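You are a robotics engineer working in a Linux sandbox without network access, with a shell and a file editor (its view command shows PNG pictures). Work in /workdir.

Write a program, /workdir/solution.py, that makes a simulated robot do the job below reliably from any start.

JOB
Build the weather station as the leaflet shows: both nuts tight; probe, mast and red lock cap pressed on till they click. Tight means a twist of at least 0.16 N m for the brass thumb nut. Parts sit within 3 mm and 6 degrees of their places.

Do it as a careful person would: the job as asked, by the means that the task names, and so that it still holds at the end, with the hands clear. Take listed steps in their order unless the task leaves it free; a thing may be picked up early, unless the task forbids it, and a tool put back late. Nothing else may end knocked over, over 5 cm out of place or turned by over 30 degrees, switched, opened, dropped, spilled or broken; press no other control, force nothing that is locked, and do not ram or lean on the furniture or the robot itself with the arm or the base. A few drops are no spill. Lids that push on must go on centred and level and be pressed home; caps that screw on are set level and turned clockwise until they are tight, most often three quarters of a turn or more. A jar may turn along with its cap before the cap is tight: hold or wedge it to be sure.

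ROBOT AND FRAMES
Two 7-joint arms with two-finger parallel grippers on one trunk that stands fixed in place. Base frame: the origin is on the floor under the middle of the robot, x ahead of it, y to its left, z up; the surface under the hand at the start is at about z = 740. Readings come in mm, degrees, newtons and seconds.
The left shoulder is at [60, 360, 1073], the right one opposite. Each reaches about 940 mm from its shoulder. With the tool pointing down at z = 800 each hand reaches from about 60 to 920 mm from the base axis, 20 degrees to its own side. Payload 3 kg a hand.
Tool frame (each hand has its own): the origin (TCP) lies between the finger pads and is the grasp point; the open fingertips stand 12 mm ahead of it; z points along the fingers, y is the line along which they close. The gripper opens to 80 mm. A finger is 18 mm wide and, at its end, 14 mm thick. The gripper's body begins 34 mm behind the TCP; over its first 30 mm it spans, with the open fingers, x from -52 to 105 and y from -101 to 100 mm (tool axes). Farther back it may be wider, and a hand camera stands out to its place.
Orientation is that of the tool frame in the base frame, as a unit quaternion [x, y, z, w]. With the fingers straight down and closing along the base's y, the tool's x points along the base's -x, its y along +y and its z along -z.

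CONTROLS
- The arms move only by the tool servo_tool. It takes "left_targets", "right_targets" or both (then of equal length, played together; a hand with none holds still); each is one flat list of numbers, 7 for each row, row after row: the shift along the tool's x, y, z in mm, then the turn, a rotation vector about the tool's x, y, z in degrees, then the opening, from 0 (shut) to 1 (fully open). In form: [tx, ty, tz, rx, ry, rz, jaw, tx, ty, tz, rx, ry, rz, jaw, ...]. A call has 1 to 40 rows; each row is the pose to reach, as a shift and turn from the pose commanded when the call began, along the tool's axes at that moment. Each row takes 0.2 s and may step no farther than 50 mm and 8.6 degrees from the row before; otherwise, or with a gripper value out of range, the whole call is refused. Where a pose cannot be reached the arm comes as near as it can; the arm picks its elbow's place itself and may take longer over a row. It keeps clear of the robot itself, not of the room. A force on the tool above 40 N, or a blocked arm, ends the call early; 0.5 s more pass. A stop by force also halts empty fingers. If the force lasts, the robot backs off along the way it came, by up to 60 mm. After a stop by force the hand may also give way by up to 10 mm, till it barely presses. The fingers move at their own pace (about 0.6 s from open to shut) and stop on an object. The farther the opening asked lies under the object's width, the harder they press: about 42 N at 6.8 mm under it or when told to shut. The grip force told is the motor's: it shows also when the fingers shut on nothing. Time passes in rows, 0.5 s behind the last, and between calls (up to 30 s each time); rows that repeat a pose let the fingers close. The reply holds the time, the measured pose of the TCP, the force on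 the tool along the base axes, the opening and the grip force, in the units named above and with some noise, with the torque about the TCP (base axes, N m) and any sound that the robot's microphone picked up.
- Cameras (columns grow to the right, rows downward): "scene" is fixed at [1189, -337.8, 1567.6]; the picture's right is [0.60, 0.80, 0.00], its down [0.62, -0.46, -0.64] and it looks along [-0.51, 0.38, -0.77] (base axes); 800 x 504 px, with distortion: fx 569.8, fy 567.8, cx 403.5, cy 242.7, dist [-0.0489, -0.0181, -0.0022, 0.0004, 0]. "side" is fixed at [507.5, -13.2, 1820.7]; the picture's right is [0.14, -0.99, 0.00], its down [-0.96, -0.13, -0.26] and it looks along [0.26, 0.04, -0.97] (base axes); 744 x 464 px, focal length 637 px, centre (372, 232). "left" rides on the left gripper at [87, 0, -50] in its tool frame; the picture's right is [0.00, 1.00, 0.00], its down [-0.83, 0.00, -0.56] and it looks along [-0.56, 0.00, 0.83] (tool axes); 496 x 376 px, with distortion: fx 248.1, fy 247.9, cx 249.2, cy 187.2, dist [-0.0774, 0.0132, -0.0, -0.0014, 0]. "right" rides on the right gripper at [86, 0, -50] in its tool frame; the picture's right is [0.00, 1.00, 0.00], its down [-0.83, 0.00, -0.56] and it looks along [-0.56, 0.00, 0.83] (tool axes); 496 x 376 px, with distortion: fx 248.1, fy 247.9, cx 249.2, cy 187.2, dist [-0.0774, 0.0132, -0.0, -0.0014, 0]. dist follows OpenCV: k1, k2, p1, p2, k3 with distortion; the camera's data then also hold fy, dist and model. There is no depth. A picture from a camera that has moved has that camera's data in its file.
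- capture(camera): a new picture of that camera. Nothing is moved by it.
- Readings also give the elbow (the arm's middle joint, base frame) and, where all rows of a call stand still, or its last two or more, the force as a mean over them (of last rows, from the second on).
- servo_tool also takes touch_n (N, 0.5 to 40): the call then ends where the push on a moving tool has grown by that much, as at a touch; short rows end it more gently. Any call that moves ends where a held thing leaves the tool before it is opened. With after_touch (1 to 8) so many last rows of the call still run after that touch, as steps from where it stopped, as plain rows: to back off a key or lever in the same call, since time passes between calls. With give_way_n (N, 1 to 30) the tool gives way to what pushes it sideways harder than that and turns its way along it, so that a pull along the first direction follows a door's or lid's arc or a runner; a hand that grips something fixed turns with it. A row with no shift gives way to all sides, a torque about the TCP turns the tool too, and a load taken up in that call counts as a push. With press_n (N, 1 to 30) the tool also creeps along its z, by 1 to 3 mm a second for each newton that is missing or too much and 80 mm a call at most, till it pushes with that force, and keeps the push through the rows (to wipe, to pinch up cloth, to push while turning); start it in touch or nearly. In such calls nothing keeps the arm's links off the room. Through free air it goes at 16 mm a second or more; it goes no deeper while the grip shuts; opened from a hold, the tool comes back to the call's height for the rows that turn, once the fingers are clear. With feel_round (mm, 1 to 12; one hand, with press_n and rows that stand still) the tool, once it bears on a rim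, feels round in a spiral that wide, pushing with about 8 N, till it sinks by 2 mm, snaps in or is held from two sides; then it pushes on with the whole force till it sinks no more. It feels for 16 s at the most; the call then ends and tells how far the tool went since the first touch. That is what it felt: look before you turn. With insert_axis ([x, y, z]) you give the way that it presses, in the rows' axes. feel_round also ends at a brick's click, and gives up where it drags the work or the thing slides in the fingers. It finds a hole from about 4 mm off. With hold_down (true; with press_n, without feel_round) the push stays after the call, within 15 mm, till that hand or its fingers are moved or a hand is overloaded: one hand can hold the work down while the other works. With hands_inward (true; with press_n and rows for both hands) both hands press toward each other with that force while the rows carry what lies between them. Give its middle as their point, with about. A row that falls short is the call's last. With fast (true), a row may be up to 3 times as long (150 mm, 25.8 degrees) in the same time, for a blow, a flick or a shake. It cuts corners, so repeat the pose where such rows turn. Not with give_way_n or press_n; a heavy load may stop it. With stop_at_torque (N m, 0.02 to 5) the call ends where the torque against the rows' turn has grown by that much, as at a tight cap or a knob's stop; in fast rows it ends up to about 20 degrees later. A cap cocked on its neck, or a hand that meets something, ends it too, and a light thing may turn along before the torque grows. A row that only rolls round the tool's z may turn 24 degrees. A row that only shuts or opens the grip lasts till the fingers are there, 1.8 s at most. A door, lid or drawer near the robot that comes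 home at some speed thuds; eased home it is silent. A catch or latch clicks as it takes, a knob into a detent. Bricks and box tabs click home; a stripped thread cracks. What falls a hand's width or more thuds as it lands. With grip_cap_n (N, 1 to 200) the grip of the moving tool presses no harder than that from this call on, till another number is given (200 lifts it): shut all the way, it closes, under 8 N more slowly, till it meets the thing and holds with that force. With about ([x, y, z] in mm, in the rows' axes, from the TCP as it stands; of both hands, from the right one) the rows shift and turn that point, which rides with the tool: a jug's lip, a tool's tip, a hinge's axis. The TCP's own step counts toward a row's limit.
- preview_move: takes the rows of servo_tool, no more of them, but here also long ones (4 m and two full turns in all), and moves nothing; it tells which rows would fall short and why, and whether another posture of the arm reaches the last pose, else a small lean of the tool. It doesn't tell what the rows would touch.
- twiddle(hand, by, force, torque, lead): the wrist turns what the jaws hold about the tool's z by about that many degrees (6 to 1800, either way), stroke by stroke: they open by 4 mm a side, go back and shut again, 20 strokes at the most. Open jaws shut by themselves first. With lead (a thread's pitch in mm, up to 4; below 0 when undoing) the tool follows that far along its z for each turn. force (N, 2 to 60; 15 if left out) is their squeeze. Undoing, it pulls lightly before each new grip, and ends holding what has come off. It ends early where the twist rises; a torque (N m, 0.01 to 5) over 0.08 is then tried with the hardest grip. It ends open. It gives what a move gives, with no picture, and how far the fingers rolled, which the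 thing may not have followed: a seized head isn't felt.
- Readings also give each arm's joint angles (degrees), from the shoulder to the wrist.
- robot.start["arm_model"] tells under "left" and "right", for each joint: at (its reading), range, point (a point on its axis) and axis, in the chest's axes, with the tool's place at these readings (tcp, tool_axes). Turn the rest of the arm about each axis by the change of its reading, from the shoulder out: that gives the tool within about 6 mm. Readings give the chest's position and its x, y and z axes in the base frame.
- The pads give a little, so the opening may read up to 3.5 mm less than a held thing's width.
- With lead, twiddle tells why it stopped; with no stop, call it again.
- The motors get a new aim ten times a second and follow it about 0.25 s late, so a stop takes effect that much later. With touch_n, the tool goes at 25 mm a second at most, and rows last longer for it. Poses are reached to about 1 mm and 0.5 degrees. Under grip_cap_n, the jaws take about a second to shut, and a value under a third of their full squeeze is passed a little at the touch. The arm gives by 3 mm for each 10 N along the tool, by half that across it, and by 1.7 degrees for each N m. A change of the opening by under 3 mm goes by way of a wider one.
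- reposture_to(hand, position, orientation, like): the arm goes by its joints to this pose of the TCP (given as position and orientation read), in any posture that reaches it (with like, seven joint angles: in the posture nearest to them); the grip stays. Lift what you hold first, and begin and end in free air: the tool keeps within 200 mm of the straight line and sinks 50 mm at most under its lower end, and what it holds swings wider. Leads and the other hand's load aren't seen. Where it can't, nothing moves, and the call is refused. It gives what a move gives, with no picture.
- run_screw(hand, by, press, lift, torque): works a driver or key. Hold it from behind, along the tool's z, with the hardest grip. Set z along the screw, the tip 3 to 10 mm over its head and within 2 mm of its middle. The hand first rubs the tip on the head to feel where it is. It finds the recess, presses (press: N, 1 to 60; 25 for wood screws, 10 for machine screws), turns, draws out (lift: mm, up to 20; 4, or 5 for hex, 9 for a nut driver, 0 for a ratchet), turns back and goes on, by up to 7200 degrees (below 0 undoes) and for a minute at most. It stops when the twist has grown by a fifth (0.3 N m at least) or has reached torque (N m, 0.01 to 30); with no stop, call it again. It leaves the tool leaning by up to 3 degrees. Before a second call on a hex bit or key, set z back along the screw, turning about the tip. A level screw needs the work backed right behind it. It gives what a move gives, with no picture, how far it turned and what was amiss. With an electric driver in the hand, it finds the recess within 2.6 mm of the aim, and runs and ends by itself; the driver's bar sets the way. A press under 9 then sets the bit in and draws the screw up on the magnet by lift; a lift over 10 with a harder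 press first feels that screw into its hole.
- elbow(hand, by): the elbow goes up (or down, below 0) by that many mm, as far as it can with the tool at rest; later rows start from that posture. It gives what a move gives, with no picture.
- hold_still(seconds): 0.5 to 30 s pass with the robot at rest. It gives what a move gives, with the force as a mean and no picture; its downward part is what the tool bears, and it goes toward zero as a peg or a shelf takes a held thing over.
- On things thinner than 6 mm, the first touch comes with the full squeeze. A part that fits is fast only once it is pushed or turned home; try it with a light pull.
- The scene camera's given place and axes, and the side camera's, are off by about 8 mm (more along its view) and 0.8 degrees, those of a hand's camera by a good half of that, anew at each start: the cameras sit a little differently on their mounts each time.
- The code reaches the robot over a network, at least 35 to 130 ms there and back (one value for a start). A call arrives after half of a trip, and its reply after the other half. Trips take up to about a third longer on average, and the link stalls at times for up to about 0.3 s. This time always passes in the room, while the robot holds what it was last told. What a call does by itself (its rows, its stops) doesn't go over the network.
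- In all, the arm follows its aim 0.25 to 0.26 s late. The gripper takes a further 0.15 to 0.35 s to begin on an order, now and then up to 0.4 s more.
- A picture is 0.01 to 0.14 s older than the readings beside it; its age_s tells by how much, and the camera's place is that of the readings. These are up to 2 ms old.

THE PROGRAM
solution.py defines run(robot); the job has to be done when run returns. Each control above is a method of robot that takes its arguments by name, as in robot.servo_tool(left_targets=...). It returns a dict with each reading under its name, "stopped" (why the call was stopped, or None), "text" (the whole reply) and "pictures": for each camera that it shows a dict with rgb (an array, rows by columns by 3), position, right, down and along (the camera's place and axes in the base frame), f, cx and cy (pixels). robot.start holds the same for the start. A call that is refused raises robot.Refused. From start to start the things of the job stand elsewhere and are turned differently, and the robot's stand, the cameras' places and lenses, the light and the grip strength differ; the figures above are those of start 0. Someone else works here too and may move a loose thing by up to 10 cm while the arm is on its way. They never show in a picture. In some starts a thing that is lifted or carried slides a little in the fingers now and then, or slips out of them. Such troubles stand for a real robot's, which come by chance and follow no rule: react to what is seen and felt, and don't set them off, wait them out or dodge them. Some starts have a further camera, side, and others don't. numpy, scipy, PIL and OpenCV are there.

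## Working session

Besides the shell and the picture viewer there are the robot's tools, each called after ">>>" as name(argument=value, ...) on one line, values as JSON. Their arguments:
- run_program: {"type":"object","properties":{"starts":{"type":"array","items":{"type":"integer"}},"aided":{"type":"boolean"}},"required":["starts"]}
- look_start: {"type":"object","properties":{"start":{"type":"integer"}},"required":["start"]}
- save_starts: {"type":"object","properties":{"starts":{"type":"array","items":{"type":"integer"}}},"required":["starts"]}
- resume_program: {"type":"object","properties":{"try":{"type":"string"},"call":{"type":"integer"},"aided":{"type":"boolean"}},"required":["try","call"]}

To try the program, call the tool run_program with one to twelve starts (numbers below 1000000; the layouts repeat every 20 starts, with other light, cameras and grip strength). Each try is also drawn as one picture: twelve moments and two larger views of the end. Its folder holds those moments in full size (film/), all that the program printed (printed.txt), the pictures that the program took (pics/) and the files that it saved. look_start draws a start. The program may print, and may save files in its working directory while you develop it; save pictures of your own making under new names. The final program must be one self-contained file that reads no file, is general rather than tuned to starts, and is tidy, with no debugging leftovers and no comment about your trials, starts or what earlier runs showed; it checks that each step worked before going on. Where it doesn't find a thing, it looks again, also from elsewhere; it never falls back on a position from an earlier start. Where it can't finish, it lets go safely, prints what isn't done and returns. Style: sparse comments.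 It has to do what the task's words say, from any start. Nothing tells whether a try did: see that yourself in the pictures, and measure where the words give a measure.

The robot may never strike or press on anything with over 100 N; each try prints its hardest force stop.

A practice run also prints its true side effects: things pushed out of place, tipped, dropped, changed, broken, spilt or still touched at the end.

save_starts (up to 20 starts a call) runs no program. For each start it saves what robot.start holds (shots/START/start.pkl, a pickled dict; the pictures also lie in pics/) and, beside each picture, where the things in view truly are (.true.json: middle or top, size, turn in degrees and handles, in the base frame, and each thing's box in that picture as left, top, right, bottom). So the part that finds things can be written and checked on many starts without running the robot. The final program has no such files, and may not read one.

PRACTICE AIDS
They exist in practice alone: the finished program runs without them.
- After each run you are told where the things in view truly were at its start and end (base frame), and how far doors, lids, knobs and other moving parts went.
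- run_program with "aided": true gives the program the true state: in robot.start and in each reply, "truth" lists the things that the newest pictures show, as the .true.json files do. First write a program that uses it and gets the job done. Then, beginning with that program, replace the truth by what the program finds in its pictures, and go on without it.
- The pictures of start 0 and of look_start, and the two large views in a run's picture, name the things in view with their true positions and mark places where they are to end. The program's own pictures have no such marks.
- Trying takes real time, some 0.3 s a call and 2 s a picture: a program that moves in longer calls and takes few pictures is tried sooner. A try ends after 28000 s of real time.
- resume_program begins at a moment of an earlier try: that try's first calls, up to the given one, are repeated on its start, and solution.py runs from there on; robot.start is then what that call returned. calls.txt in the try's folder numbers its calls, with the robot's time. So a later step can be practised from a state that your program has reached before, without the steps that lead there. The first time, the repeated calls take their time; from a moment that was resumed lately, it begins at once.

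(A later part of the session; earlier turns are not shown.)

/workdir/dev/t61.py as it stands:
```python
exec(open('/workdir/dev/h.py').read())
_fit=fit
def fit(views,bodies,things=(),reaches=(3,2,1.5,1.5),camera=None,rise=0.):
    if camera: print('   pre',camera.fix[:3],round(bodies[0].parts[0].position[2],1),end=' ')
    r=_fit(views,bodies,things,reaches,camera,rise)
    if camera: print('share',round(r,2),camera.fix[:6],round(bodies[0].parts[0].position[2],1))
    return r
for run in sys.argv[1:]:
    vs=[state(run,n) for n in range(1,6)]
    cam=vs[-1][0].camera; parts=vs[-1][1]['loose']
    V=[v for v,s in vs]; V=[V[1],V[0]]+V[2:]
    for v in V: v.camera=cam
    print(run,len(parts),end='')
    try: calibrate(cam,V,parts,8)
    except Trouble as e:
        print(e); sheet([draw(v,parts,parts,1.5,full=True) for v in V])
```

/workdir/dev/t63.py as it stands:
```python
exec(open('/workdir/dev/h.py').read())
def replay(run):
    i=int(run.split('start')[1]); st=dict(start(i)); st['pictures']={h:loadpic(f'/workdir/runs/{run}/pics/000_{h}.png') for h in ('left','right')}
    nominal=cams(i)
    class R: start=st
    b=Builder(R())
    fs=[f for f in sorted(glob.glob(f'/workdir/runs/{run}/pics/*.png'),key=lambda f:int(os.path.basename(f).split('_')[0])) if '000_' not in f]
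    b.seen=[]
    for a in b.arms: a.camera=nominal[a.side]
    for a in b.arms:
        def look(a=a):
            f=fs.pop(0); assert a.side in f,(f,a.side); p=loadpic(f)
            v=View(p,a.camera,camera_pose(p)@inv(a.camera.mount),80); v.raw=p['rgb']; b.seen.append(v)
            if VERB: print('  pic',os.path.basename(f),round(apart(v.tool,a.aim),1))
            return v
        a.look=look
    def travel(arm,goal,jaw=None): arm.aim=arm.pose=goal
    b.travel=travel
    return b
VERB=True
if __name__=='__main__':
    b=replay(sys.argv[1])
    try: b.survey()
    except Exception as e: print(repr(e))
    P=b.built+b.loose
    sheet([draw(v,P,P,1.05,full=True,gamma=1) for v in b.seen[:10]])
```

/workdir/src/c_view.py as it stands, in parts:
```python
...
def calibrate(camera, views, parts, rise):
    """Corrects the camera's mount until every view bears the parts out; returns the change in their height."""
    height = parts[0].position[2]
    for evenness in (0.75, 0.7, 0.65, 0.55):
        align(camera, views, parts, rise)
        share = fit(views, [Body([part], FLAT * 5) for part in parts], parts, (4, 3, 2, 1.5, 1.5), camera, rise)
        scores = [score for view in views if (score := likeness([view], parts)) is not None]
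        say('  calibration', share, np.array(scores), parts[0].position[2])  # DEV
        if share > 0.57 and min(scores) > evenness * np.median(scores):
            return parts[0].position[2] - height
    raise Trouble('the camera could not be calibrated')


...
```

```bash
cd /workdir; sed -i 's/if share > 0.57 and min(scores)/if share > 0.55 and min(scores)/' src/c_view.py; cd dev; python3 t61.py 030_start66 030_start69; sort /tmp/t66.txt | grep -E "start(5[1-4]|6[7-9]|7[01])"; timeout 100 python3 t9.py 5; cd ..; python3 build.py final; awk 'length>120' solution.py; grep -c "say(" solution.py; rm -rf src_032; cp -r src src_032; cp solution.py solution_032.py; diff solution_031.py solution.py
```

```text
030_start66 9   pre [-2.1   0.51  0.52] 753.4 share 0.48 [ 0.04 -4.11  2.09 -0.17 -0.59 -0.25] 749.8
  calibration 0.48 [0.42 0.41 0.18 0.25 0.14] 749.82
   pre [ 0.05 -7.27  3.34] 747.2 share 0.83 [ 0.6  -3.57  4.78  0.22 -0.41 -0.31] 748.7
  calibration 0.83 [0.49 0.5  0.71 0.56 0.63] 748.66
030_start69 7   pre [-1.18  2.17  4.55] 751.7 share 0.86 [-1.04  1.64  9.84  0.17  0.04 -0.04] 749.0
  calibration 0.86 [0.56 0.55 0.67 0.59 0.55] 749.02
028_start51 0.94/0.97 l749.2 | 0.84/0.85 r749.2 | maxerr 1.4 10 7s
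028_start52 0.86/0.81 l748.6 | 0.80/0.91 r748.6 | maxerr 1.6 10 8s
028_start53 0.93/0.91 l748.6 | 0.83/0.89 r748.6 | maxerr 0.9 10 7s
028_start54 0.93/0.95 l748.3 | 0.79/0.91 r748.3 | maxerr 1.5 10 8s
030_start67 0.93/0.94 l748.6 | 0.84/0.86 r748.6 | maxerr 0.8 10 6s
030_start68 0.84/0.98 l748.2 | 0.77/0.80 r748.2 | maxerr 1.7 10 8s
030_start69 0.63/0.48 0.93/0.90 l748.3 | 0.79/0.97 r748.3 | maxerr 1.4 10 10s
030_start70 0.91/0.92 l748.6 | 0.67/0.75 0.74/0.73 r748.6 | maxerr 1.6 10 8s
030_start71 0.86/0.94 l748.5 | 0.78/0.95 r748.5 | AssertionError(('/workdir/runs/030_start71/pics/054_right.pn 15 11s
A nut is tight: it stopped the wrist at 0.250 N m.
A nut is tight: it stopped the wrist at 0.250 N m.
5 sim 565 calls 311 cpu 21 drawn [-36.   0.   0.]
2287 lines
0
603,605c603,605
< def calibrate(camera, views, parts, rise):
<     """Corrects the camera's mount from views of the same parts; returns the change in their height."""
<     sightings = []
---
> def align(camera, views, parts, rise):
>     """Shifts the camera on its mount, and the parts, until the views roughly agree on where these are."""
>     sightings, fix = [], camera.fix
614c614
<         camera.correct(np.r_[x[:3], np.zeros(6)])
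---
>         camera.correct(fix + np.r_[x[:3], np.zeros(6)])
619d618
<     height = parts[0].position[2]
622c621
<     camera.correct(np.r_[x[:3], np.zeros(6)])
---
>     camera.correct(fix + np.r_[x[:3], np.zeros(6)])
625,628c624,635
<     share = fit(views, [Body([part], FLAT * 5) for part in parts], parts, (4, 3, 2, 1.5, 1.5), camera, rise)
<     if share < 0.57:
<         raise Trouble('the camera could not be calibrated')
<     return parts[0].position[2] - height
---
> 
> 
> def calibrate(camera, views, parts, rise):
>     """Corrects the camera's mount until every view bears the parts out; returns the change in their height."""
>     height = parts[0].position[2]
>     for evenness in (0.75, 0.7, 0.65, 0.55):
>         align(camera, views, parts, rise)
>         share = fit(views, [Body([part], FLAT * 5) for part in parts], parts, (4, 3, 2, 1.5, 1.5), camera, rise)
>         scores = [score for view in views if (score := likeness([view], parts)) is not None]
>         if share > 0.55 and min(scores) > evenness * np.median(scores):
>             return parts[0].position[2] - height
>     raise Trouble('the camera could not be calibrated')
1806a1814
> TIGHT = 0.16        # N m
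2170c2178
<         """Runs the nut down with a light grip, then turns it with a hard one until it resists well over 0.16 N m."""
---
>         """Runs the nut down with a light grip, then turns it with a hard one until it twice resists more than TIGHT."""
2194c2202
<                 torque, running = max(torque - 0.03, 0.175), abs(arm.moment[2]) < 0.06
---
>                 torque, running = max(torque - 0.03, (torque + TIGHT) / 2), abs(arm.moment[2]) < 0.06
2209c2217
<         print(f'A nut is tight: it stopped the wrist at {torque:.2f} N m.')
---
>         print(f'A nut is tight: it stopped the wrist at {torque:.3f} N m.')
```

```bash
cd /workdir/dev; for r in 031_start82 030_start71; do (python3 t63.py $r 2>&1 | grep -v "\[\]$" | tail -22 | cut -c1-330 > /tmp/$r.txt &) ; done; sleep 16; cat /tmp/031_start82.txt; echo; cat /tmp/030_start71.txt; echo; grep -E "gather|refined" ../runs/030_start61/log.txt | tail -12 | cut -c1-260
```

```text
calibrated left [ 0.39  2.35 -4.38 -0.33 -0.12 -0.11 -0.    0.16 -0.  ] 748.59
  refined [('plate', (0.7)), ('plate', (0.64)), ('plate', (0.62)), ('foot', (0.59)), ('bearing', (0.25)), ('nut', (0.46)), ('nut', (0.43)), ('roof', (0.74)), ('plate', (0.71)), ('plate', (0.64))]
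  pic 018_right.png 2.6
gather foot [((0.41), ([776.9,  32.9, 748.6]))]
gather hub [((0.51), ([ 748.1, -161.1,  748.6]))]
gather cup [((0.41), ([ 900.4, -263.1,  766.6])), ((0.39), ([890.5, 138.3, 766.6]))]
gather cap [((0.57), ([ 661. , -111.8,  748.6]))]
gather bearing [((0.3), ([756.4, -88.8, 754.6]))]
gather probe [((0.42), ([831.8, -89.1, 762.6]))]
gather nut [((0.64), ([661.8,  65.9, 748.6])), ((0.54), ([661.4,  -1.4, 748.6])), ((0.39), ([ 826.4, -150.5,  748.6])), ((0.33), ([ 889.3, -192.5,  748.6]))]
  pic 021_right.png 1.5
gather cup [((0.43), ([ 895.9, -451.2,  766.6])), ((0.36), ([ 830.9, -264.2,  766.6])), ((0.27), ([884.5, -64.3, 766.6]))]
gather mast [((0.24), ([ 891.9, -124.3,  760.6]))]
  pic 023_right.png 80.4
  pic 026_right.png 81.7
  pic 028_right.png 82.2
  calibration 0.78 [0.41 0.52 0.47 0.45 0.43] 748.59
calibrated right [ 1.06  5.35 -6.88 -0.31  0.4  -0.03 -1.57  0.91  0.86] 748.59
  refined [('foot', (0.59)), ('hub', (0.62)), ('cup', 0), ('cup', 0), ('cap', (0.68)), ('bearing', (0.35)), ('probe', (0.43)), ('nut', (0.5)), ('nut', (0.45)), ('cup', 0)]
gather cup [((0.44), ([ 754.8, -259.7,  766.6])), ((0.38), ([ 838.3, -259.4,  766.6])), ((0.21), ([ 666.5, -259.7,  766.6]))]
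gather mast [((0.43), ([ 839.7, -149.4,  760.6]))]
AssertionError(('/workdir/runs/031_start82/pics/032_left.png', 'right'))

gather cap [((0.61), ([ 659.7, -117.4,  748.5])), ((0.26), ([760. , -91. , 748.5]))]
gather bearing [((0.3), ([757.4, -92. , 754.5]))]
gather mast [((0.51), ([ 839.3, -159.7,  760.5])), ((0.2), ([842.9, -94.1, 760.5]))]
gather nut [((0.59), ([660.2,   1.4, 748.5])), ((0.51), ([660.5,  73.6, 748.5])), ((0.5), ([ 899.1, -202.2,  748.5])), ((0.16), ([875.3, -97.3, 748.5]))]
  pic 020_right.png 2.8
gather plate [((0.23), ([ 619.7, -322.7,  748.5])), ((0.18), ([ 798.5, -315.4,  748.5]))]
gather cup [((0.5), ([886.3, -54.7, 766.5])), ((0.48), ([ 750. , -267.2,  766.5])), ((0.47), ([ 837.2, -267.7,  766.5]))]
  pic 022_right.png 3.0
  pic 025_right.png 1.8
  pic 027_right.png 22.4
  calibration 0.78 [0.47 0.47 0.43 0.45 0.44] 748.49
calibrated right [-0.85 -0.76  6.71 -0.17 -0.48  0.15 -0.3   0.39  0.8 ] 748.49
  refined [('foot', (0.6)), ('hub', (0.61)), ('cap', (0.71)), ('bearing', (0.42)), ('mast', (0.42)), ('nut', (0.42)), ('nut', (0.5)), ('cup', 0), ('cup', (0.39)), ('cup', (0.38))]
gather plate [((0.66), ([667.4, 371.1, 748.5])), ((0.66), ([665.5, 205.9, 748.5]))]
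gather cup [((0.21), ([ 661.2, -267.8,  766.5])), ((0.18), ([627.3, 357.3, 766.5]))]
gather probe [((0.49), ([837.2, -94.7, 762.5]))]
  pic 030_right.png 2.6
  pic 032_right.png 2.4
  pic 035_right.png 2.0
  pic 039_left.png 175.6
  pic 050_left.png 88.9
AssertionError(('/workdir/runs/030_start71/pics/054_right.png', 'left'))

gather hub []
gather cup [((0.41), ([ 673.9, -254.3,  766.4])), ((0.36), ([ 758.5, -254.3,  766.4])), ((0.31), ([ 841.3, -254.9,  766.4]))]
gather bearing []
gather mast []
  refined [('cap', (0.62)), ('probe', (0.38)), ('nut', (0.52)), ('nut', (0.28)), ('cup', (0.36)), ('cup', (0.33)), ('cup', (0.38))]
gather hub []
gather mast [((0.34), ([ 841.1, -149.9,  760.4]))]
gather hub []
gather hub []
gather hub []
gather hub []
gather hub [((0.5), ([ 754.7, -160.5,  748.4]))]
```

>>> run_program(starts=[83,84,85,86,87,88,89,90,91,92])

```text
start 83: the program ran to its end; ended at 757 s after 418 calls; force stops 0; side effects: none; picture: runs/032_start83/film.png
truly, at the start (base frame, mm): station foot middle [784.0, 49.0, 818.0], turned -91.0 degrees; louvre plate middle [666.0, 225.0, 757.0], turned -91.0 degrees; louvre plate middle [756.0, 224.0, 757.0], turned -91.0 degrees; louvre plate middle [846.0, 223.0, 757.0], turned -91.0 degrees; louvre plate middle [668.0, 390.0, 757.0], turned -91.0 degrees; louvre plate middle [758.0, 389.0, 757.0], turned -91.0 degrees; shield roof middle [848.0, 388.0, 755.0], turned -91.0 degrees; rotor bearing middle [757.0, -76.0, 758.0], turned -91.0 degrees; rotor hub middle [751.0, -151.0, 755.0], turned -91.0 degrees; wind cup middle [668.0, -279.0, 773.0], turned -91.0 degrees; wind cup middle [753.0, -280.0, 773.0], turned -91.0 degrees; wind cup middle [838.0, -281.0, 773.0], turned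 -91.0 degrees; humidity probe middle [837.0, -77.0, 779.0], turned -91.0 degrees; brass thumb nut middle [664.0, 85.0, 755.0], turned -91.0 degrees; brass thumb nut middle [663.0, 15.0, 755.0], turned -91.0 degrees; rotor mast middle [836.0, -142.0, 791.0], turned -91.0 degrees
truly, at the end (base frame, mm): station foot middle [753.0, 50.0, 818.0], turned -91.0 degrees; louvre plate middle [753.0, 50.0, 821.0], turned -91.0 degrees; louvre plate middle [753.0, 50.0, 787.0], turned -91.0 degrees; louvre plate middle [753.0, 50.0, 804.0], turned -91.0 degrees; louvre plate middle [752.0, 50.0, 855.0], turned -91.0 degrees; louvre plate middle [752.0, 50.0, 838.0], turned -91.0 degrees; shield roof middle [752.0, 50.0, 870.0], turned -91.0 degrees; rotor bearing middle [752.0, 50.0, 920.0], turned -106.0 degrees; rotor hub middle [752.0, 50.0, 930.0], turned -91.0 degrees; wind cup middle [754.0, 2.0, 942.0], turned -91.0 degrees; wind cup middle [710.0, 72.0, 942.0], turned 149.0 degrees; wind cup middle [793.0, 75.0, 942.0], turned 29.0 degrees; humidity probe middle [753.0, 50.0, 793.0], turned -76.0 degrees; brass thumb nut middle [754.0, 92.0, 882.0], turned -157.0 degrees; brass thumb nut middle [752.0, 8.0, 882.0], turned -175.0 degrees; rotor mast middle [752.0, 50.0, 905.0], turned -76.0 degrees
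A nut is tight: it stopped the wrist at 0.250 N m.
A nut is tight: it stopped the wrist at 0.250 N m.
The weather station is built.

start 84: the program ran to its end; ended at 890 s after 465 calls; force stops 0; side effects: none; picture: runs/032_start84/film.png
truly, at the start (base frame, mm): station foot middle [785.0, 40.0, 818.0], turned -90.0 degrees; louvre plate middle [665.0, 215.0, 757.0], turned -90.0 degrees; louvre plate middle [755.0, 215.0, 757.0], turned -90.0 degrees; louvre plate middle [845.0, 215.0, 757.0], turned -90.0 degrees; louvre plate middle [665.0, 380.0, 757.0], turned -90.0 degrees; louvre plate middle [755.0, 380.0, 757.0], turned -90.0 degrees; shield roof middle [845.0, 380.0, 755.0], turned -90.0 degrees; rotor bearing middle [760.0, -85.0, 758.0], turned -90.0 degrees; rotor hub middle [755.0, -160.0, 755.0], turned -90.0 degrees; wind cup middle [673.0, -289.0, 773.0], turned -90.0 degrees; wind cup middle [758.0, -289.0, 773.0], turned -90.0 degrees; wind cup middle [843.0, -289.0, 773.0], turned -90.0 degrees; humidity probe middle [840.0, -85.0, 779.0], turned -90.0 degrees; brass thumb nut middle [665.0, 75.0, 755.0], turned -90.0 degrees; brass thumb nut middle [665.0, 5.0, 755.0], turned -90.0 degrees; rotor mast middle [840.0, -150.0, 791.0], turned -90.0 degrees
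truly, at the end (base frame, mm): station foot middle [752.0, 42.0, 818.0], turned -89.0 degrees; louvre plate middle [752.0, 41.0, 821.0], turned -89.0 degrees; louvre plate middle [752.0, 41.0, 787.0], turned -89.0 degrees; louvre plate middle [753.0, 42.0, 804.0], turned -89.0 degrees; louvre plate middle [752.0, 42.0, 855.0], turned -89.0 degrees; louvre plate middle [752.0, 42.0, 838.0], turned -89.0 degrees; shield roof middle [752.0, 42.0, 870.0], turned -89.0 degrees; rotor bearing middle [752.0, 42.0, 920.0], turned -102.0 degrees; rotor hub middle [752.0, 42.0, 930.0], turned -85.0 degrees; wind cup middle [759.0, -5.0, 942.0], turned -85.0 degrees; wind cup middle [708.0, 60.0, 942.0], turned 155.0 degrees; wind cup middle [789.0, 73.0, 942.0], turned 35.0 degrees; humidity probe middle [752.0, 42.0, 793.0], turned -74.0 degrees; brass thumb nut middle [752.0, 84.0, 882.0], turned -126.0 degrees; brass thumb nut middle [753.0, 0.0, 882.0], turned -146.0 degrees; rotor mast middle [752.0, 42.0, 905.0], turned -73.0 degrees
A nut is tight: it stopped the wrist at 0.250 N m.
A nut is tight: it stopped the wrist at 0.250 N m.
Trying again: the cap is not where it was
The weather station is built.

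start 85: the program ran to its end; ended at 1526 s after 724 calls; force stops 1, the hardest at 40 N; side effects: none; picture: runs/032_start85/film.png
truly, at the start (base frame, mm): station foot middle [790.0, 30.0, 818.0], turned -90.0 degrees; louvre plate middle [669.0, 205.0, 757.0], turned -90.0 degrees; louvre plate middle [759.0, 205.0, 757.0], turned -90.0 degrees; louvre plate middle [849.0, 206.0, 757.0], turned -90.0 degrees; louvre plate middle [668.0, 370.0, 757.0], turned -90.0 degrees; louvre plate middle [758.0, 370.0, 757.0], turned -90.0 degrees; shield roof middle [848.0, 371.0, 755.0], turned -90.0 degrees; rotor bearing middle [766.0, -95.0, 758.0], turned -90.0 degrees; rotor hub middle [761.0, -170.0, 755.0], turned -90.0 degrees; wind cup middle [680.0, -300.0, 773.0], turned -90.0 degrees; wind cup middle [765.0, -299.0, 773.0], turned -90.0 degrees; wind cup middle [850.0, -299.0, 773.0], turned -90.0 degrees; humidity probe middle [846.0, -94.0, 779.0], turned -90.0 degrees; brass thumb nut middle [670.0, 65.0, 755.0], turned -90.0 degrees; brass thumb nut middle [670.0, -5.0, 755.0], turned -90.0 degrees; rotor mast middle [846.0, -159.0, 791.0], turned -90.0 degrees
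truly, at the end (base frame, mm): station foot middle [755.0, 38.0, 818.0], turned -92.0 degrees; louvre plate middle [755.0, 38.0, 804.0], turned -92.0 degrees; louvre plate middle [755.0, 38.0, 787.0], turned -92.0 degrees; louvre plate middle [755.0, 38.0, 821.0], turned -92.0 degrees; louvre plate middle [755.0, 38.0, 855.0], turned -92.0 degrees; louvre plate middle [755.0, 39.0, 838.0], turned -92.0 degrees; shield roof middle [754.0, 39.0, 870.0], turned -92.0 degrees; rotor bearing middle [754.0, 39.0, 920.0], turned 107.0 degrees; rotor hub middle [754.0, 39.0, 930.0], turned -92.0 degrees; wind cup middle [713.0, 62.0, 942.0], turned 148.0 degrees; wind cup middle [755.0, -8.0, 942.0], turned -92.0 degrees; wind cup middle [795.0, 64.0, 942.0], turned 28.0 degrees; humidity probe middle [755.0, 38.0, 793.0], turned -77.0 degrees; brass thumb nut middle [756.0, 80.0, 882.0], turned -99.0 degrees; brass thumb nut middle [753.0, -4.0, 882.0], turned -119.0 degrees; rotor mast middle [754.0, 39.0, 905.0], turned -77.0 degrees
A nut is tight: it stopped the wrist at 0.250 N m.
A nut is tight: it stopped the wrist at 0.250 N m.
Trying again: the bearing slipped out of the fingers
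Trying again: the station did not come all the way
Trying again: the station did not come all the way
Trying again: the left hand was stopped on its way
Trying again: the cup slipped out of the fingers
Trying again: the hands did not meet as planned
Trying again: the cup slipped out of the fingers
The weather station is built.

start 86: the program ran to its end; ended at 1040 s after 533 calls; force stops 0; side effects: none; picture: runs/032_start86/film.png
truly, at the start (base frame, mm): station foot middle [787.0, 52.0, 818.0], turned -91.0 degrees; louvre plate middle [669.0, 228.0, 757.0], turned -91.0 degrees; louvre plate middle [759.0, 227.0, 757.0], turned -91.0 degrees; louvre plate middle [849.0, 226.0, 757.0], turned -91.0 degrees; louvre plate middle [671.0, 393.0, 757.0], turned -91.0 degrees; louvre plate middle [761.0, 392.0, 757.0], turned -91.0 degrees; shield roof middle [851.0, 391.0, 755.0], turned -91.0 degrees; rotor bearing middle [761.0, -73.0, 758.0], turned -91.0 degrees; rotor hub middle [755.0, -148.0, 755.0], turned -91.0 degrees; wind cup middle [671.0, -276.0, 773.0], turned -91.0 degrees; wind cup middle [756.0, -277.0, 773.0], turned -91.0 degrees; wind cup middle [841.0, -278.0, 773.0], turned -91.0 degrees; humidity probe middle [841.0, -74.0, 779.0], turned -91.0 degrees; brass thumb nut middle [667.0, 88.0, 755.0], turned -91.0 degrees; brass thumb nut middle [667.0, 18.0, 755.0], turned -91.0 degrees; rotor mast middle [840.0, -139.0, 791.0], turned -91.0 degrees
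truly, at the end (base frame, mm): station foot middle [744.0, 48.0, 818.0], turned -84.0 degrees; louvre plate middle [745.0, 49.0, 821.0], turned -84.0 degrees; louvre plate middle [745.0, 49.0, 787.0], turned -84.0 degrees; louvre plate middle [744.0, 48.0, 804.0], turned -84.0 degrees; louvre plate middle [745.0, 49.0, 855.0], turned -84.0 degrees; louvre plate middle [745.0, 49.0, 838.0], turned -84.0 degrees; shield roof middle [745.0, 49.0, 870.0], turned -84.0 degrees; rotor bearing middle [745.0, 49.0, 920.0], turned -114.0 degrees; rotor hub middle [745.0, 50.0, 930.0], turned -87.0 degrees; wind cup middle [751.0, 2.0, 942.0], turned -87.0 degrees; wind cup middle [701.0, 68.0, 942.0], turned 153.0 degrees; wind cup middle [783.0, 78.0, 942.0], turned 33.0 degrees; humidity probe middle [744.0, 48.0, 793.0], turned -69.0 degrees; brass thumb nut middle [740.0, 90.0, 882.0], turned -176.0 degrees; brass thumb nut middle [749.0, 7.0, 882.0], turned -166.0 degrees; rotor mast middle [745.0, 49.0, 905.0], turned -86.0 degrees
A nut is tight: it stopped the wrist at 0.175 N m.
A nut is tight: it stopped the wrist at 0.190 N m.
Trying again: the cup does not go on
The weather station is built.

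start 87: the program ran to its end; ended at 778 s after 416 calls; force stops 0; side effects: none; picture: runs/032_start87/film.png
truly, at the start (base frame, mm): station foot middle [785.0, 40.0, 818.0], turned -90.0 degrees; louvre plate middle [665.0, 215.0, 757.0], turned -90.0 degrees; louvre plate middle [755.0, 215.0, 757.0], turned -90.0 degrees; louvre plate middle [845.0, 215.0, 757.0], turned -90.0 degrees; louvre plate middle [665.0, 380.0, 757.0], turned -90.0 degrees; louvre plate middle [755.0, 380.0, 757.0], turned -90.0 degrees; shield roof middle [845.0, 380.0, 755.0], turned -90.0 degrees; rotor bearing middle [760.0, -85.0, 758.0], turned -90.0 degrees; rotor hub middle [755.0, -160.0, 755.0], turned -90.0 degrees; wind cup middle [673.0, -289.0, 773.0], turned -90.0 degrees; wind cup middle [758.0, -289.0, 773.0], turned -90.0 degrees; wind cup middle [843.0, -289.0, 773.0], turned -90.0 degrees; humidity probe middle [840.0, -85.0, 779.0], turned -90.0 degrees; brass thumb nut middle [665.0, 75.0, 755.0], turned -90.0 degrees; brass thumb nut middle [665.0, 5.0, 755.0], turned -90.0 degrees; rotor mast middle [840.0, -150.0, 791.0], turned -90.0 degrees
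truly, at the end (base frame, mm): station foot middle [755.0, 40.0, 818.0], turned -90.0 degrees; louvre plate middle [755.0, 40.0, 821.0], turned -90.0 degrees; louvre plate middle [755.0, 40.0, 787.0], turned -90.0 degrees; louvre plate middle [754.0, 40.0, 804.0], turned -90.0 degrees; louvre plate middle [755.0, 40.0, 855.0], turned -90.0 degrees; louvre plate middle [755.0, 40.0, 838.0], turned -90.0 degrees; shield roof middle [755.0, 41.0, 870.0], turned -90.0 degrees; rotor bearing middle [755.0, 41.0, 920.0], turned -105.0 degrees; rotor hub middle [755.0, 41.0, 930.0], turned -93.0 degrees; wind cup middle [796.0, 65.0, 942.0], turned 27.0 degrees; wind cup middle [714.0, 64.0, 942.0], turned 147.0 degrees; wind cup middle [756.0, -6.0, 942.0], turned -93.0 degrees; humidity probe middle [755.0, 40.0, 793.0], turned -75.0 degrees; brass thumb nut middle [755.0, 82.0, 882.0], turned -158.0 degrees; brass thumb nut middle [754.0, -2.0, 882.0], turned -128.0 degrees; rotor mast middle [755.0, 41.0, 905.0], turned -75.0 degrees
A nut is tight: it stopped the wrist at 0.250 N m.
A nut is tight: it stopped the wrist at 0.250 N m.
The weather station is built.

start 88: the program ran to its end; ended at 854 s after 453 calls; force stops 0; side effects: none; picture: runs/032_start88/film.png
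truly, at the start (base frame, mm): station foot middle [788.0, 54.0, 818.0], turned -90.0 degrees; louvre plate middle [669.0, 230.0, 757.0], turned -90.0 degrees; louvre plate middle [759.0, 229.0, 757.0], turned -90.0 degrees; louvre plate middle [849.0, 228.0, 757.0], turned -90.0 degrees; louvre plate middle [670.0, 395.0, 757.0], turned -90.0 degrees; louvre plate middle [760.0, 394.0, 757.0], turned -90.0 degrees; shield roof middle [850.0, 393.0, 755.0], turned -90.0 degrees; rotor bearing middle [762.0, -71.0, 758.0], turned -90.0 degrees; rotor hub middle [756.0, -146.0, 755.0], turned -90.0 degrees; wind cup middle [673.0, -275.0, 773.0], turned -90.0 degrees; wind cup middle [758.0, -276.0, 773.0], turned -90.0 degrees; wind cup middle [843.0, -276.0, 773.0], turned -90.0 degrees; humidity probe middle [842.0, -72.0, 779.0], turned -90.0 degrees; brass thumb nut middle [668.0, 90.0, 755.0], turned -90.0 degrees; brass thumb nut middle [667.0, 20.0, 755.0], turned -90.0 degrees; rotor mast middle [841.0, -137.0, 791.0], turned -90.0 degrees
truly, at the end (base frame, mm): station foot middle [757.0, 58.0, 818.0], turned -91.0 degrees; louvre plate middle [757.0, 59.0, 821.0], turned -92.0 degrees; louvre plate middle [757.0, 58.0, 787.0], turned -92.0 degrees; louvre plate middle [757.0, 58.0, 804.0], turned -92.0 degrees; louvre plate middle [757.0, 59.0, 855.0], turned -91.0 degrees; louvre plate middle [757.0, 59.0, 838.0], turned -91.0 degrees; shield roof middle [757.0, 59.0, 870.0], turned -91.0 degrees; rotor bearing middle [757.0, 59.0, 920.0], turned -91.0 degrees; rotor hub middle [757.0, 59.0, 930.0], turned -93.0 degrees; wind cup middle [798.0, 83.0, 943.0], turned 27.0 degrees; wind cup middle [715.0, 81.0, 942.0], turned 147.0 degrees; wind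 cup middle [758.0, 11.0, 942.0], turned -93.0 degrees; humidity probe middle [757.0, 58.0, 793.0], turned -76.0 degrees; brass thumb nut middle [758.0, 100.0, 882.0], turned -157.0 degrees; brass thumb nut middle [756.0, 16.0, 882.0], turned -132.0 degrees; rotor mast middle [757.0, 59.0, 905.0], turned -76.0 degrees
Trying again: the roof slipped out of the fingers
A nut is tight: it stopped the wrist at 0.220 N m.
A nut is tight: it stopped the wrist at 0.250 N m.
The weather station is built.

start 89: the program ran to its end; ended at 805 s after 415 calls; force stops 0; side effects: none; picture: runs/032_start89/film.png
truly, at the start (base frame, mm): station foot middle [785.0, 40.0, 818.0], turned -90.0 degrees; louvre plate middle [665.0, 215.0, 757.0], turned -90.0 degrees; louvre plate middle [755.0, 215.0, 757.0], turned -90.0 degrees; louvre plate middle [845.0, 215.0, 757.0], turned -90.0 degrees; louvre plate middle [665.0, 380.0, 757.0], turned -90.0 degrees; louvre plate middle [755.0, 380.0, 757.0], turned -90.0 degrees; shield roof middle [845.0, 380.0, 755.0], turned -90.0 degrees; rotor bearing middle [760.0, -85.0, 758.0], turned -90.0 degrees; rotor hub middle [755.0, -160.0, 755.0], turned -90.0 degrees; wind cup middle [673.0, -289.0, 773.0], turned -90.0 degrees; wind cup middle [758.0, -289.0, 773.0], turned -90.0 degrees; wind cup middle [843.0, -289.0, 773.0], turned -90.0 degrees; humidity probe middle [840.0, -85.0, 779.0], turned -90.0 degrees; brass thumb nut middle [665.0, 75.0, 755.0], turned -90.0 degrees; brass thumb nut middle [665.0, 5.0, 755.0], turned -90.0 degrees; rotor mast middle [840.0, -150.0, 791.0], turned -90.0 degrees
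truly, at the end (base frame, mm): station foot middle [756.0, 41.0, 818.0], turned -91.0 degrees; louvre plate middle [756.0, 41.0, 821.0], turned -91.0 degrees; louvre plate middle [755.0, 41.0, 787.0], turned -92.0 degrees; louvre plate middle [755.0, 41.0, 804.0], turned -91.0 degrees; louvre plate middle [756.0, 40.0, 855.0], turned -91.0 degrees; louvre plate middle [756.0, 41.0, 838.0], turned -91.0 degrees; shield roof middle [755.0, 41.0, 870.0], turned -91.0 degrees; rotor bearing middle [755.0, 41.0, 920.0], turned -106.0 degrees; rotor hub middle [755.0, 41.0, 930.0], turned -90.0 degrees; wind cup middle [758.0, -7.0, 942.0], turned -90.0 degrees; wind cup middle [713.0, 62.0, 942.0], turned 150.0 degrees; wind cup middle [795.0, 67.0, 942.0], turned 30.0 degrees; humidity probe middle [756.0, 41.0, 793.0], turned -76.0 degrees; brass thumb nut middle [756.0, 83.0, 882.0], turned -158.0 degrees; brass thumb nut middle [755.0, -1.0, 882.0], turned -128.0 degrees; rotor mast middle [755.0, 41.0, 905.0], turned -76.0 degrees
A nut is tight: it stopped the wrist at 0.250 N m.
A nut is tight: it stopped the wrist at 0.250 N m.
The weather station is built.

start 90: the program ran to its end; ended at 945 s after 509 calls; force stops 0; side effects: none; picture: runs/032_start90/film.png
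truly, at the start (base frame, mm): station foot middle [784.0, 62.0, 818.0], turned -90.0 degrees; louvre plate middle [665.0, 237.0, 757.0], turned -90.0 degrees; louvre plate middle [755.0, 237.0, 757.0], turned -90.0 degrees; louvre plate middle [845.0, 237.0, 757.0], turned -90.0 degrees; louvre plate middle [665.0, 402.0, 757.0], turned -90.0 degrees; louvre plate middle [755.0, 402.0, 757.0], turned -90.0 degrees; shield roof middle [845.0, 402.0, 755.0], turned -90.0 degrees; rotor bearing middle [759.0, -63.0, 758.0], turned -90.0 degrees; rotor hub middle [754.0, -138.0, 755.0], turned -90.0 degrees; wind cup middle [672.0, -267.0, 773.0], turned -90.0 degrees; wind cup middle [757.0, -267.0, 773.0], turned -90.0 degrees; wind cup middle [842.0, -268.0, 773.0], turned -90.0 degrees; humidity probe middle [839.0, -63.0, 779.0], turned -90.0 degrees; brass thumb nut middle [664.0, 97.0, 755.0], turned -90.0 degrees; brass thumb nut middle [664.0, 27.0, 755.0], turned -90.0 degrees; rotor mast middle [839.0, -128.0, 791.0], turned -90.0 degrees
truly, at the end (base frame, mm): station foot middle [756.0, 66.0, 818.0], turned -88.0 degrees; louvre plate middle [756.0, 66.0, 821.0], turned -88.0 degrees; louvre plate middle [756.0, 67.0, 787.0], turned -88.0 degrees; louvre plate middle [756.0, 66.0, 804.0], turned -88.0 degrees; louvre plate middle [756.0, 66.0, 855.0], turned -88.0 degrees; louvre plate middle [756.0, 66.0, 838.0], turned -89.0 degrees; shield roof middle [755.0, 66.0, 870.0], turned -88.0 degrees; rotor bearing middle [756.0, 66.0, 920.0], turned -85.0 degrees; rotor hub middle [756.0, 66.0, 930.0], turned -91.0 degrees; wind cup middle [796.0, 92.0, 942.0], turned 29.0 degrees; wind cup middle [714.0, 88.0, 942.0], turned 149.0 degrees; wind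 cup middle [758.0, 19.0, 942.0], turned -91.0 degrees; humidity probe middle [756.0, 66.0, 793.0], turned -164.0 degrees; brass thumb nut middle [755.0, 108.0, 882.0], turned -120.0 degrees; brass thumb nut middle [757.0, 24.0, 882.0], turned -169.0 degrees; rotor mast middle [755.0, 66.0, 905.0], turned -73.0 degrees
A nut is tight: it stopped the wrist at 0.190 N m.
A nut is tight: it stopped the wrist at 0.190 N m.
The weather station is built.

start 91: the program ran to its end; ended at 931 s after 486 calls; force stops 0; side effects: none; picture: runs/032_start91/film.png
truly, at the start (base frame, mm): station foot middle [784.0, 30.0, 818.0], turned -91.0 degrees; louvre plate middle [666.0, 206.0, 757.0], turned -91.0 degrees; louvre plate middle [756.0, 205.0, 757.0], turned -91.0 degrees; louvre plate middle [846.0, 204.0, 757.0], turned -91.0 degrees; louvre plate middle [667.0, 371.0, 757.0], turned -91.0 degrees; louvre plate middle [757.0, 370.0, 757.0], turned -91.0 degrees; shield roof middle [847.0, 369.0, 755.0], turned -91.0 degrees; rotor bearing middle [757.0, -95.0, 758.0], turned -91.0 degrees; rotor hub middle [751.0, -170.0, 755.0], turned -91.0 degrees; wind cup middle [668.0, -298.0, 773.0], turned -91.0 degrees; wind cup middle [753.0, -299.0, 773.0], turned -91.0 degrees; wind cup middle [838.0, -300.0, 773.0], turned -91.0 degrees; humidity probe middle [837.0, -96.0, 779.0], turned -91.0 degrees; brass thumb nut middle [664.0, 66.0, 755.0], turned -91.0 degrees; brass thumb nut middle [663.0, -4.0, 755.0], turned -91.0 degrees; rotor mast middle [836.0, -161.0, 791.0], turned -91.0 degrees
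truly, at the end (base frame, mm): station foot middle [754.0, 32.0, 818.0], turned -92.0 degrees; louvre plate middle [754.0, 32.0, 821.0], turned -92.0 degrees; louvre plate middle [754.0, 32.0, 787.0], turned -91.0 degrees; louvre plate middle [754.0, 32.0, 804.0], turned -92.0 degrees; louvre plate middle [754.0, 32.0, 855.0], turned -92.0 degrees; louvre plate middle [754.0, 32.0, 838.0], turned -93.0 degrees; shield roof middle [754.0, 32.0, 870.0], turned -92.0 degrees; rotor bearing middle [754.0, 32.0, 920.0], turned -108.0 degrees; rotor hub middle [754.0, 32.0, 930.0], turned -92.0 degrees; wind cup middle [755.0, -15.0, 942.0], turned -92.0 degrees; wind cup middle [713.0, 55.0, 942.0], turned 148.0 degrees; wind cup middle [795.0, 57.0, 942.0], turned 28.0 degrees; humidity probe middle [754.0, 32.0, 793.0], turned -78.0 degrees; brass thumb nut middle [756.0, 74.0, 882.0], turned -160.0 degrees; brass thumb nut middle [752.0, -10.0, 882.0], turned -101.0 degrees; rotor mast middle [754.0, 32.0, 905.0], turned -78.0 degrees
Trying again: the plate is not where it was
A nut is tight: it stopped the wrist at 0.250 N m.
A nut is tight: it stopped the wrist at 0.250 N m.
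The weather station is built.

start 92: the program ran to its end; ended at 1060 s after 463 calls; force stops 1, the hardest at 40 N; side effects: none; picture: runs/032_start92/film.png
truly, at the start (base frame, mm): station foot middle [781.0, 53.0, 818.0], turned -91.0 degrees; louvre plate middle [665.0, 230.0, 757.0], turned -91.0 degrees; louvre plate middle [754.0, 228.0, 757.0], turned -91.0 degrees; louvre plate middle [844.0, 227.0, 757.0], turned -91.0 degrees; louvre plate middle [668.0, 395.0, 757.0], turned -91.0 degrees; louvre plate middle [758.0, 393.0, 757.0], turned -91.0 degrees; shield roof middle [848.0, 392.0, 755.0], turned -91.0 degrees; rotor bearing middle [754.0, -72.0, 758.0], turned -91.0 degrees; rotor hub middle [747.0, -147.0, 755.0], turned -91.0 degrees; wind cup middle [663.0, -275.0, 773.0], turned -91.0 degrees; wind cup middle [748.0, -276.0, 773.0], turned -91.0 degrees; wind cup middle [833.0, -278.0, 773.0], turned -91.0 degrees; humidity probe middle [834.0, -73.0, 779.0], turned -91.0 degrees; brass thumb nut middle [662.0, 90.0, 755.0], turned -91.0 degrees; brass thumb nut middle [661.0, 20.0, 755.0], turned -91.0 degrees; rotor mast middle [833.0, -138.0, 791.0], turned -91.0 degrees
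truly, at the end (base frame, mm): station foot middle [749.0, 54.0, 818.0], turned -93.0 degrees; louvre plate middle [664.0, 230.0, 757.0], turned -91.0 degrees; louvre plate middle [754.0, 228.0, 757.0], turned -91.0 degrees; louvre plate middle [844.0, 227.0, 757.0], turned -91.0 degrees; louvre plate middle [668.0, 395.0, 757.0], turned -91.0 degrees; louvre plate middle [758.0, 393.0, 757.0], turned -91.0 degrees; shield roof middle [848.0, 392.0, 755.0], turned -91.0 degrees; rotor bearing middle [754.0, -72.0, 758.0], turned -91.0 degrees; rotor hub middle [747.0, -147.0, 755.0], turned -91.0 degrees; wind cup middle [663.0, -274.0, 773.0], turned -91.0 degrees; wind cup middle [748.0, -276.0, 773.0], turned -91.0 degrees; wind cup middle [833.0, -278.0, 773.0], turned -91.0 degrees; humidity probe middle [632.0, -169.0, 757.0], turned -132.0 degrees; brass thumb nut middle [662.0, 90.0, 755.0], turned -91.0 degrees; brass thumb nut middle [660.0, 20.0, 755.0], turned -91.0 degrees; rotor mast middle [833.0, -138.0, 791.0], turned -91.0 degrees
Trying again: the probe slipped out of the fingers
Trying again: the right hand was stopped on its way
Trying again: the fingers met something above the probe
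Trying again: the fingers met something above the probe
Trying again: the fingers met something above the probe
Trying again: the fingers met something above the probe
Trying again: the fingers met something above the probe
Trying again: the fingers met something above the probe
Trying again: the fingers met something above the probe
Trying again: the fingers met something above the probe
Trying again: the fingers met something above the probe
Stopped: the probe could not be fitted
Not done: 1 x roof, 5 x plate, 1 x hub, 3 x cup, 1 x cap, 1 x bearing, 1 x probe, 1 x mast, 2 x nut
```

```bash
cd /workdir; python3 - <<'E'
import cv2,glob,os,numpy as np
def pics(r): return sorted(glob.glob(f'runs/{r}/pics/*.png'),key=lambda f:int(os.path.basename(f).split('_')[0]))
ims=[]
for s in range(83,92):
    im=cv2.imread(pics(f'032_start{s}')[-1]); cv2.putText(im,str(s),(5,25),0,0.9,(0,255,0),2); ims.append(im)
cv2.imwrite('/tmp/caps.png',np.vstack([np.hstack(ims[i:i+3]) for i in (0,3,6)]))
f=pics('032_start92'); print([os.path.basename(x)[:-4] for x in f[12:50]])
ims=[]
for x in f[16:28]:
    im=cv2.resize(cv2.imread(x),None,fx=.8,fy=.8,interpolation=cv2.INTER_AREA); cv2.putText(im,os.path.basename(x),(5,20),0,0.6,(0,255,0),2); ims.append(im)
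for x in f[-8:]:
    im=cv2.resize(cv2.imread(x),None,fx=.8,fy=.8,interpolation=cv2.INTER_AREA); cv2.putText(im,os.path.basename(x),(5,20),0,0.6,(0,255,0),2); ims.append(im)
cv2.imwrite('/tmp/92.png',np.vstack([np.hstack(ims[i:i+4]) for i in range(0,20,4)]))
E
```

```text
['026_right', '028_right', '032_left', '043_left', '047_right', '061_left', '064_left', '066_left', '070_right', '078_right', '080_right', '084_right', '086_right', '088_right', '095_right', '097_right', '101_left', '103_left', '106_left', '110_right', '112_right', '114_right', '117_right', '119_right', '123_left', '126_right', '129_right', '131_right', '133_right', '136_right', '139_left', '142_left', '144_left', '147_right', '153_right', '155_right', '157_right', '161_left']
```

View /tmp/caps.png

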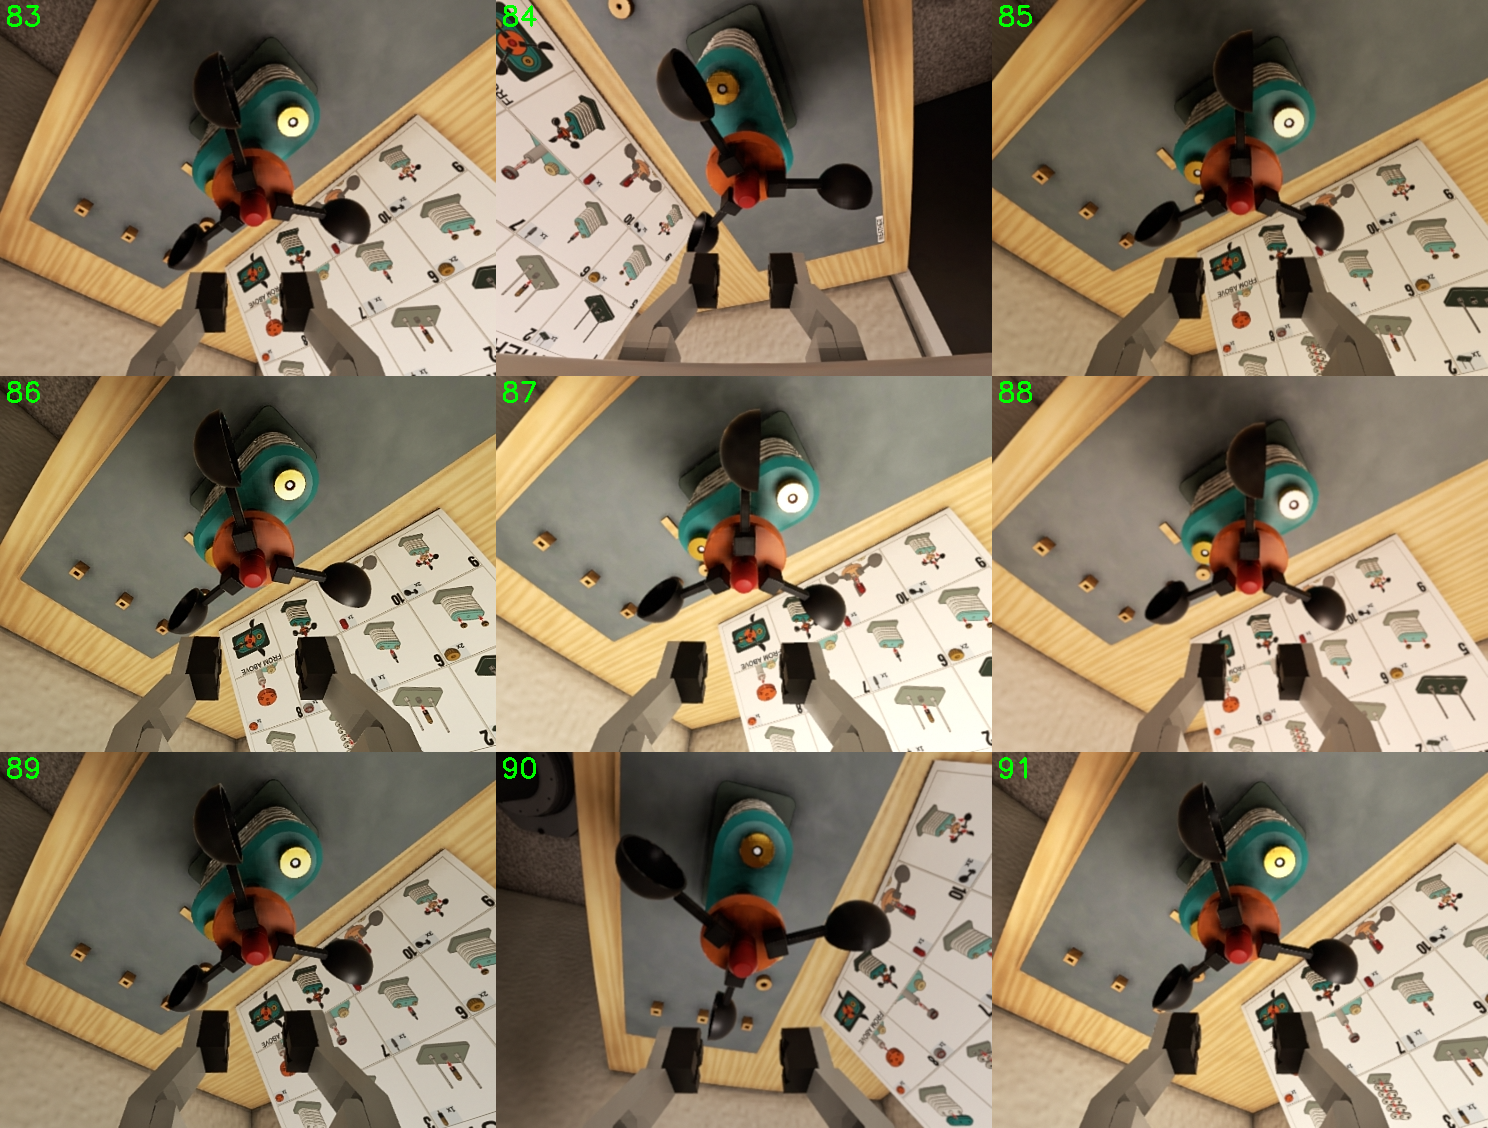

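View /tmp/92.png

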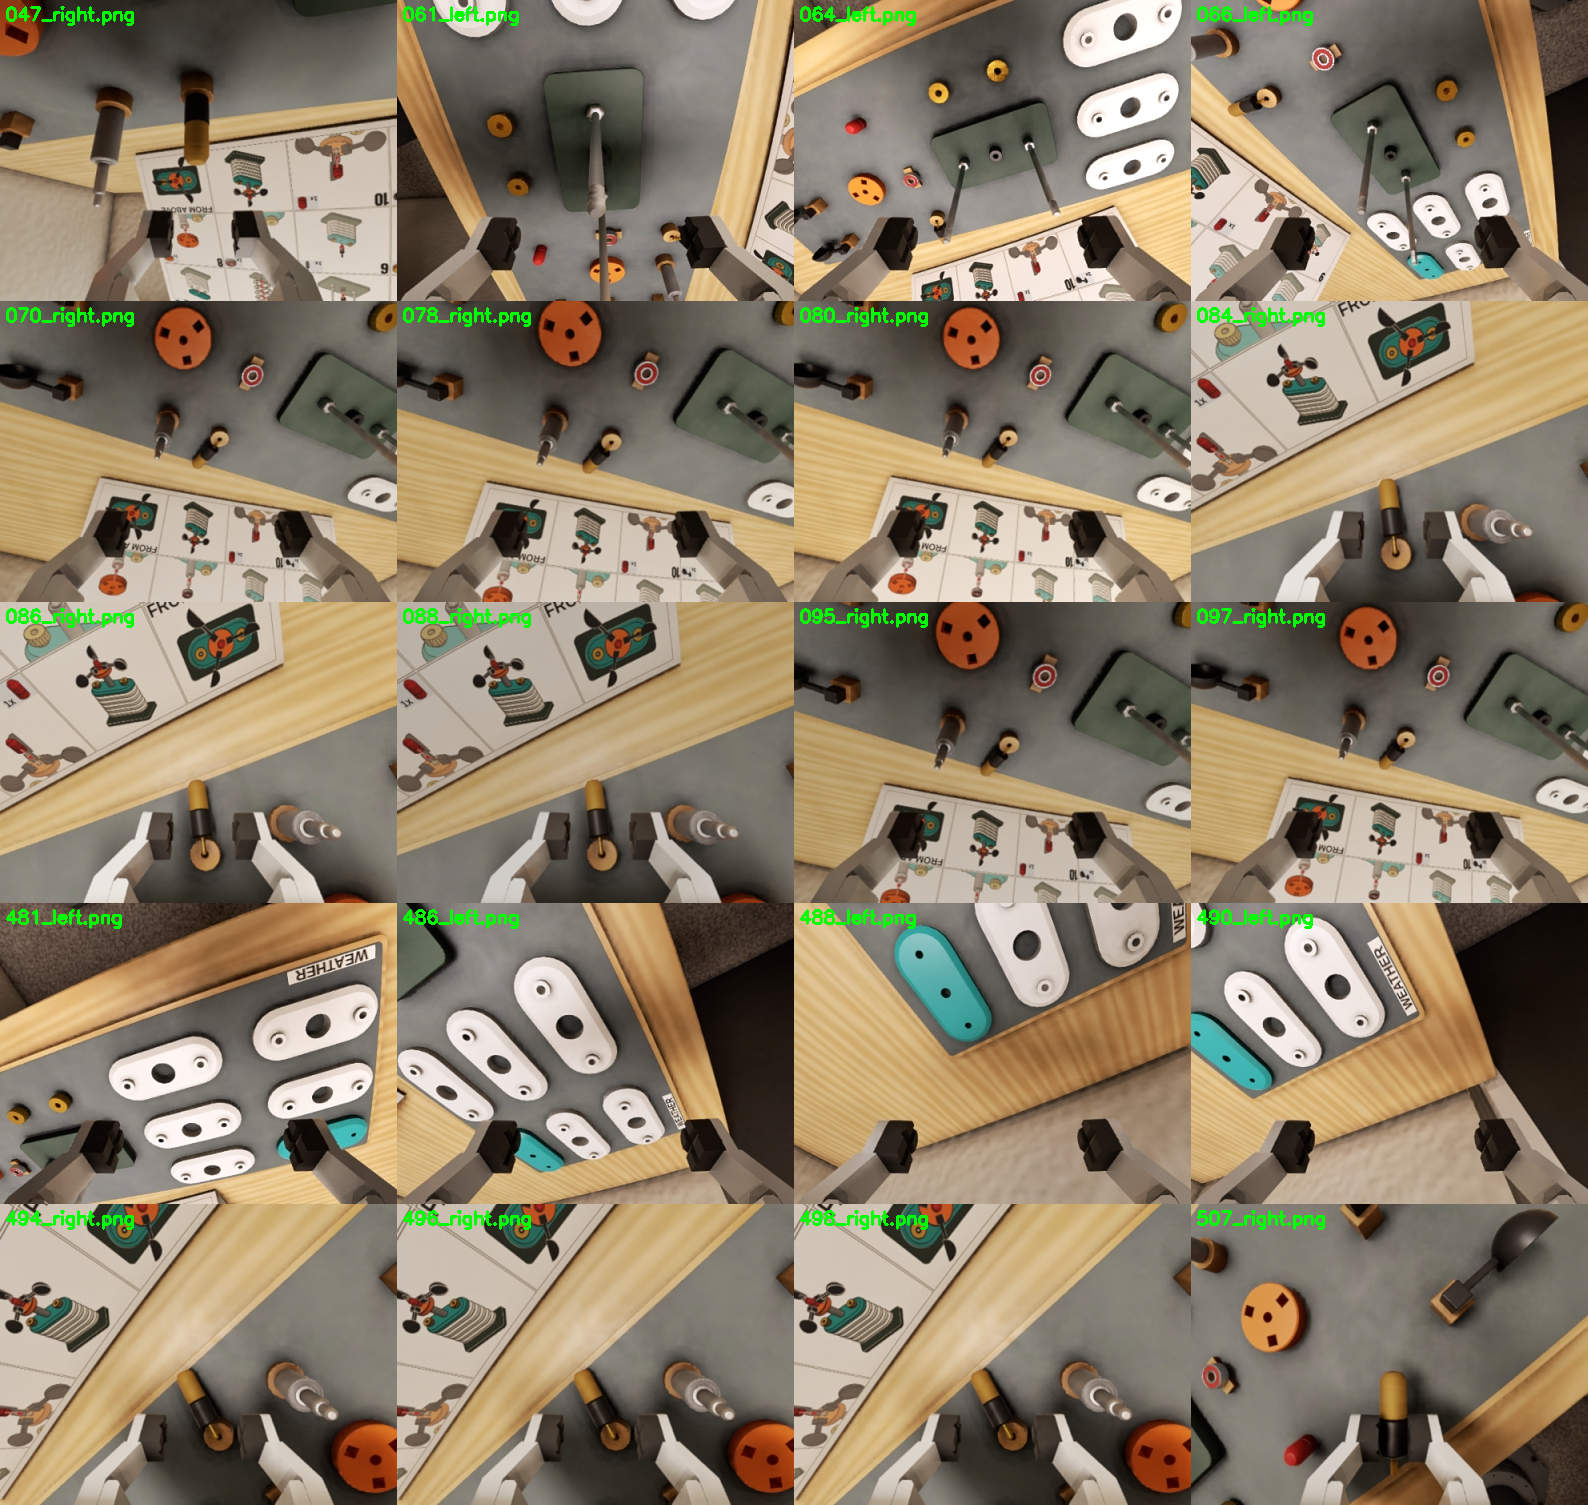

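```bash
cd /workdir; cmp solution.py runs/032_start83/solution.py && echo "identical to the tested file"; grep -nE "open\(|pickle|truth|DEV|say\(" solution.py
```

```text
identical to the tested file
```

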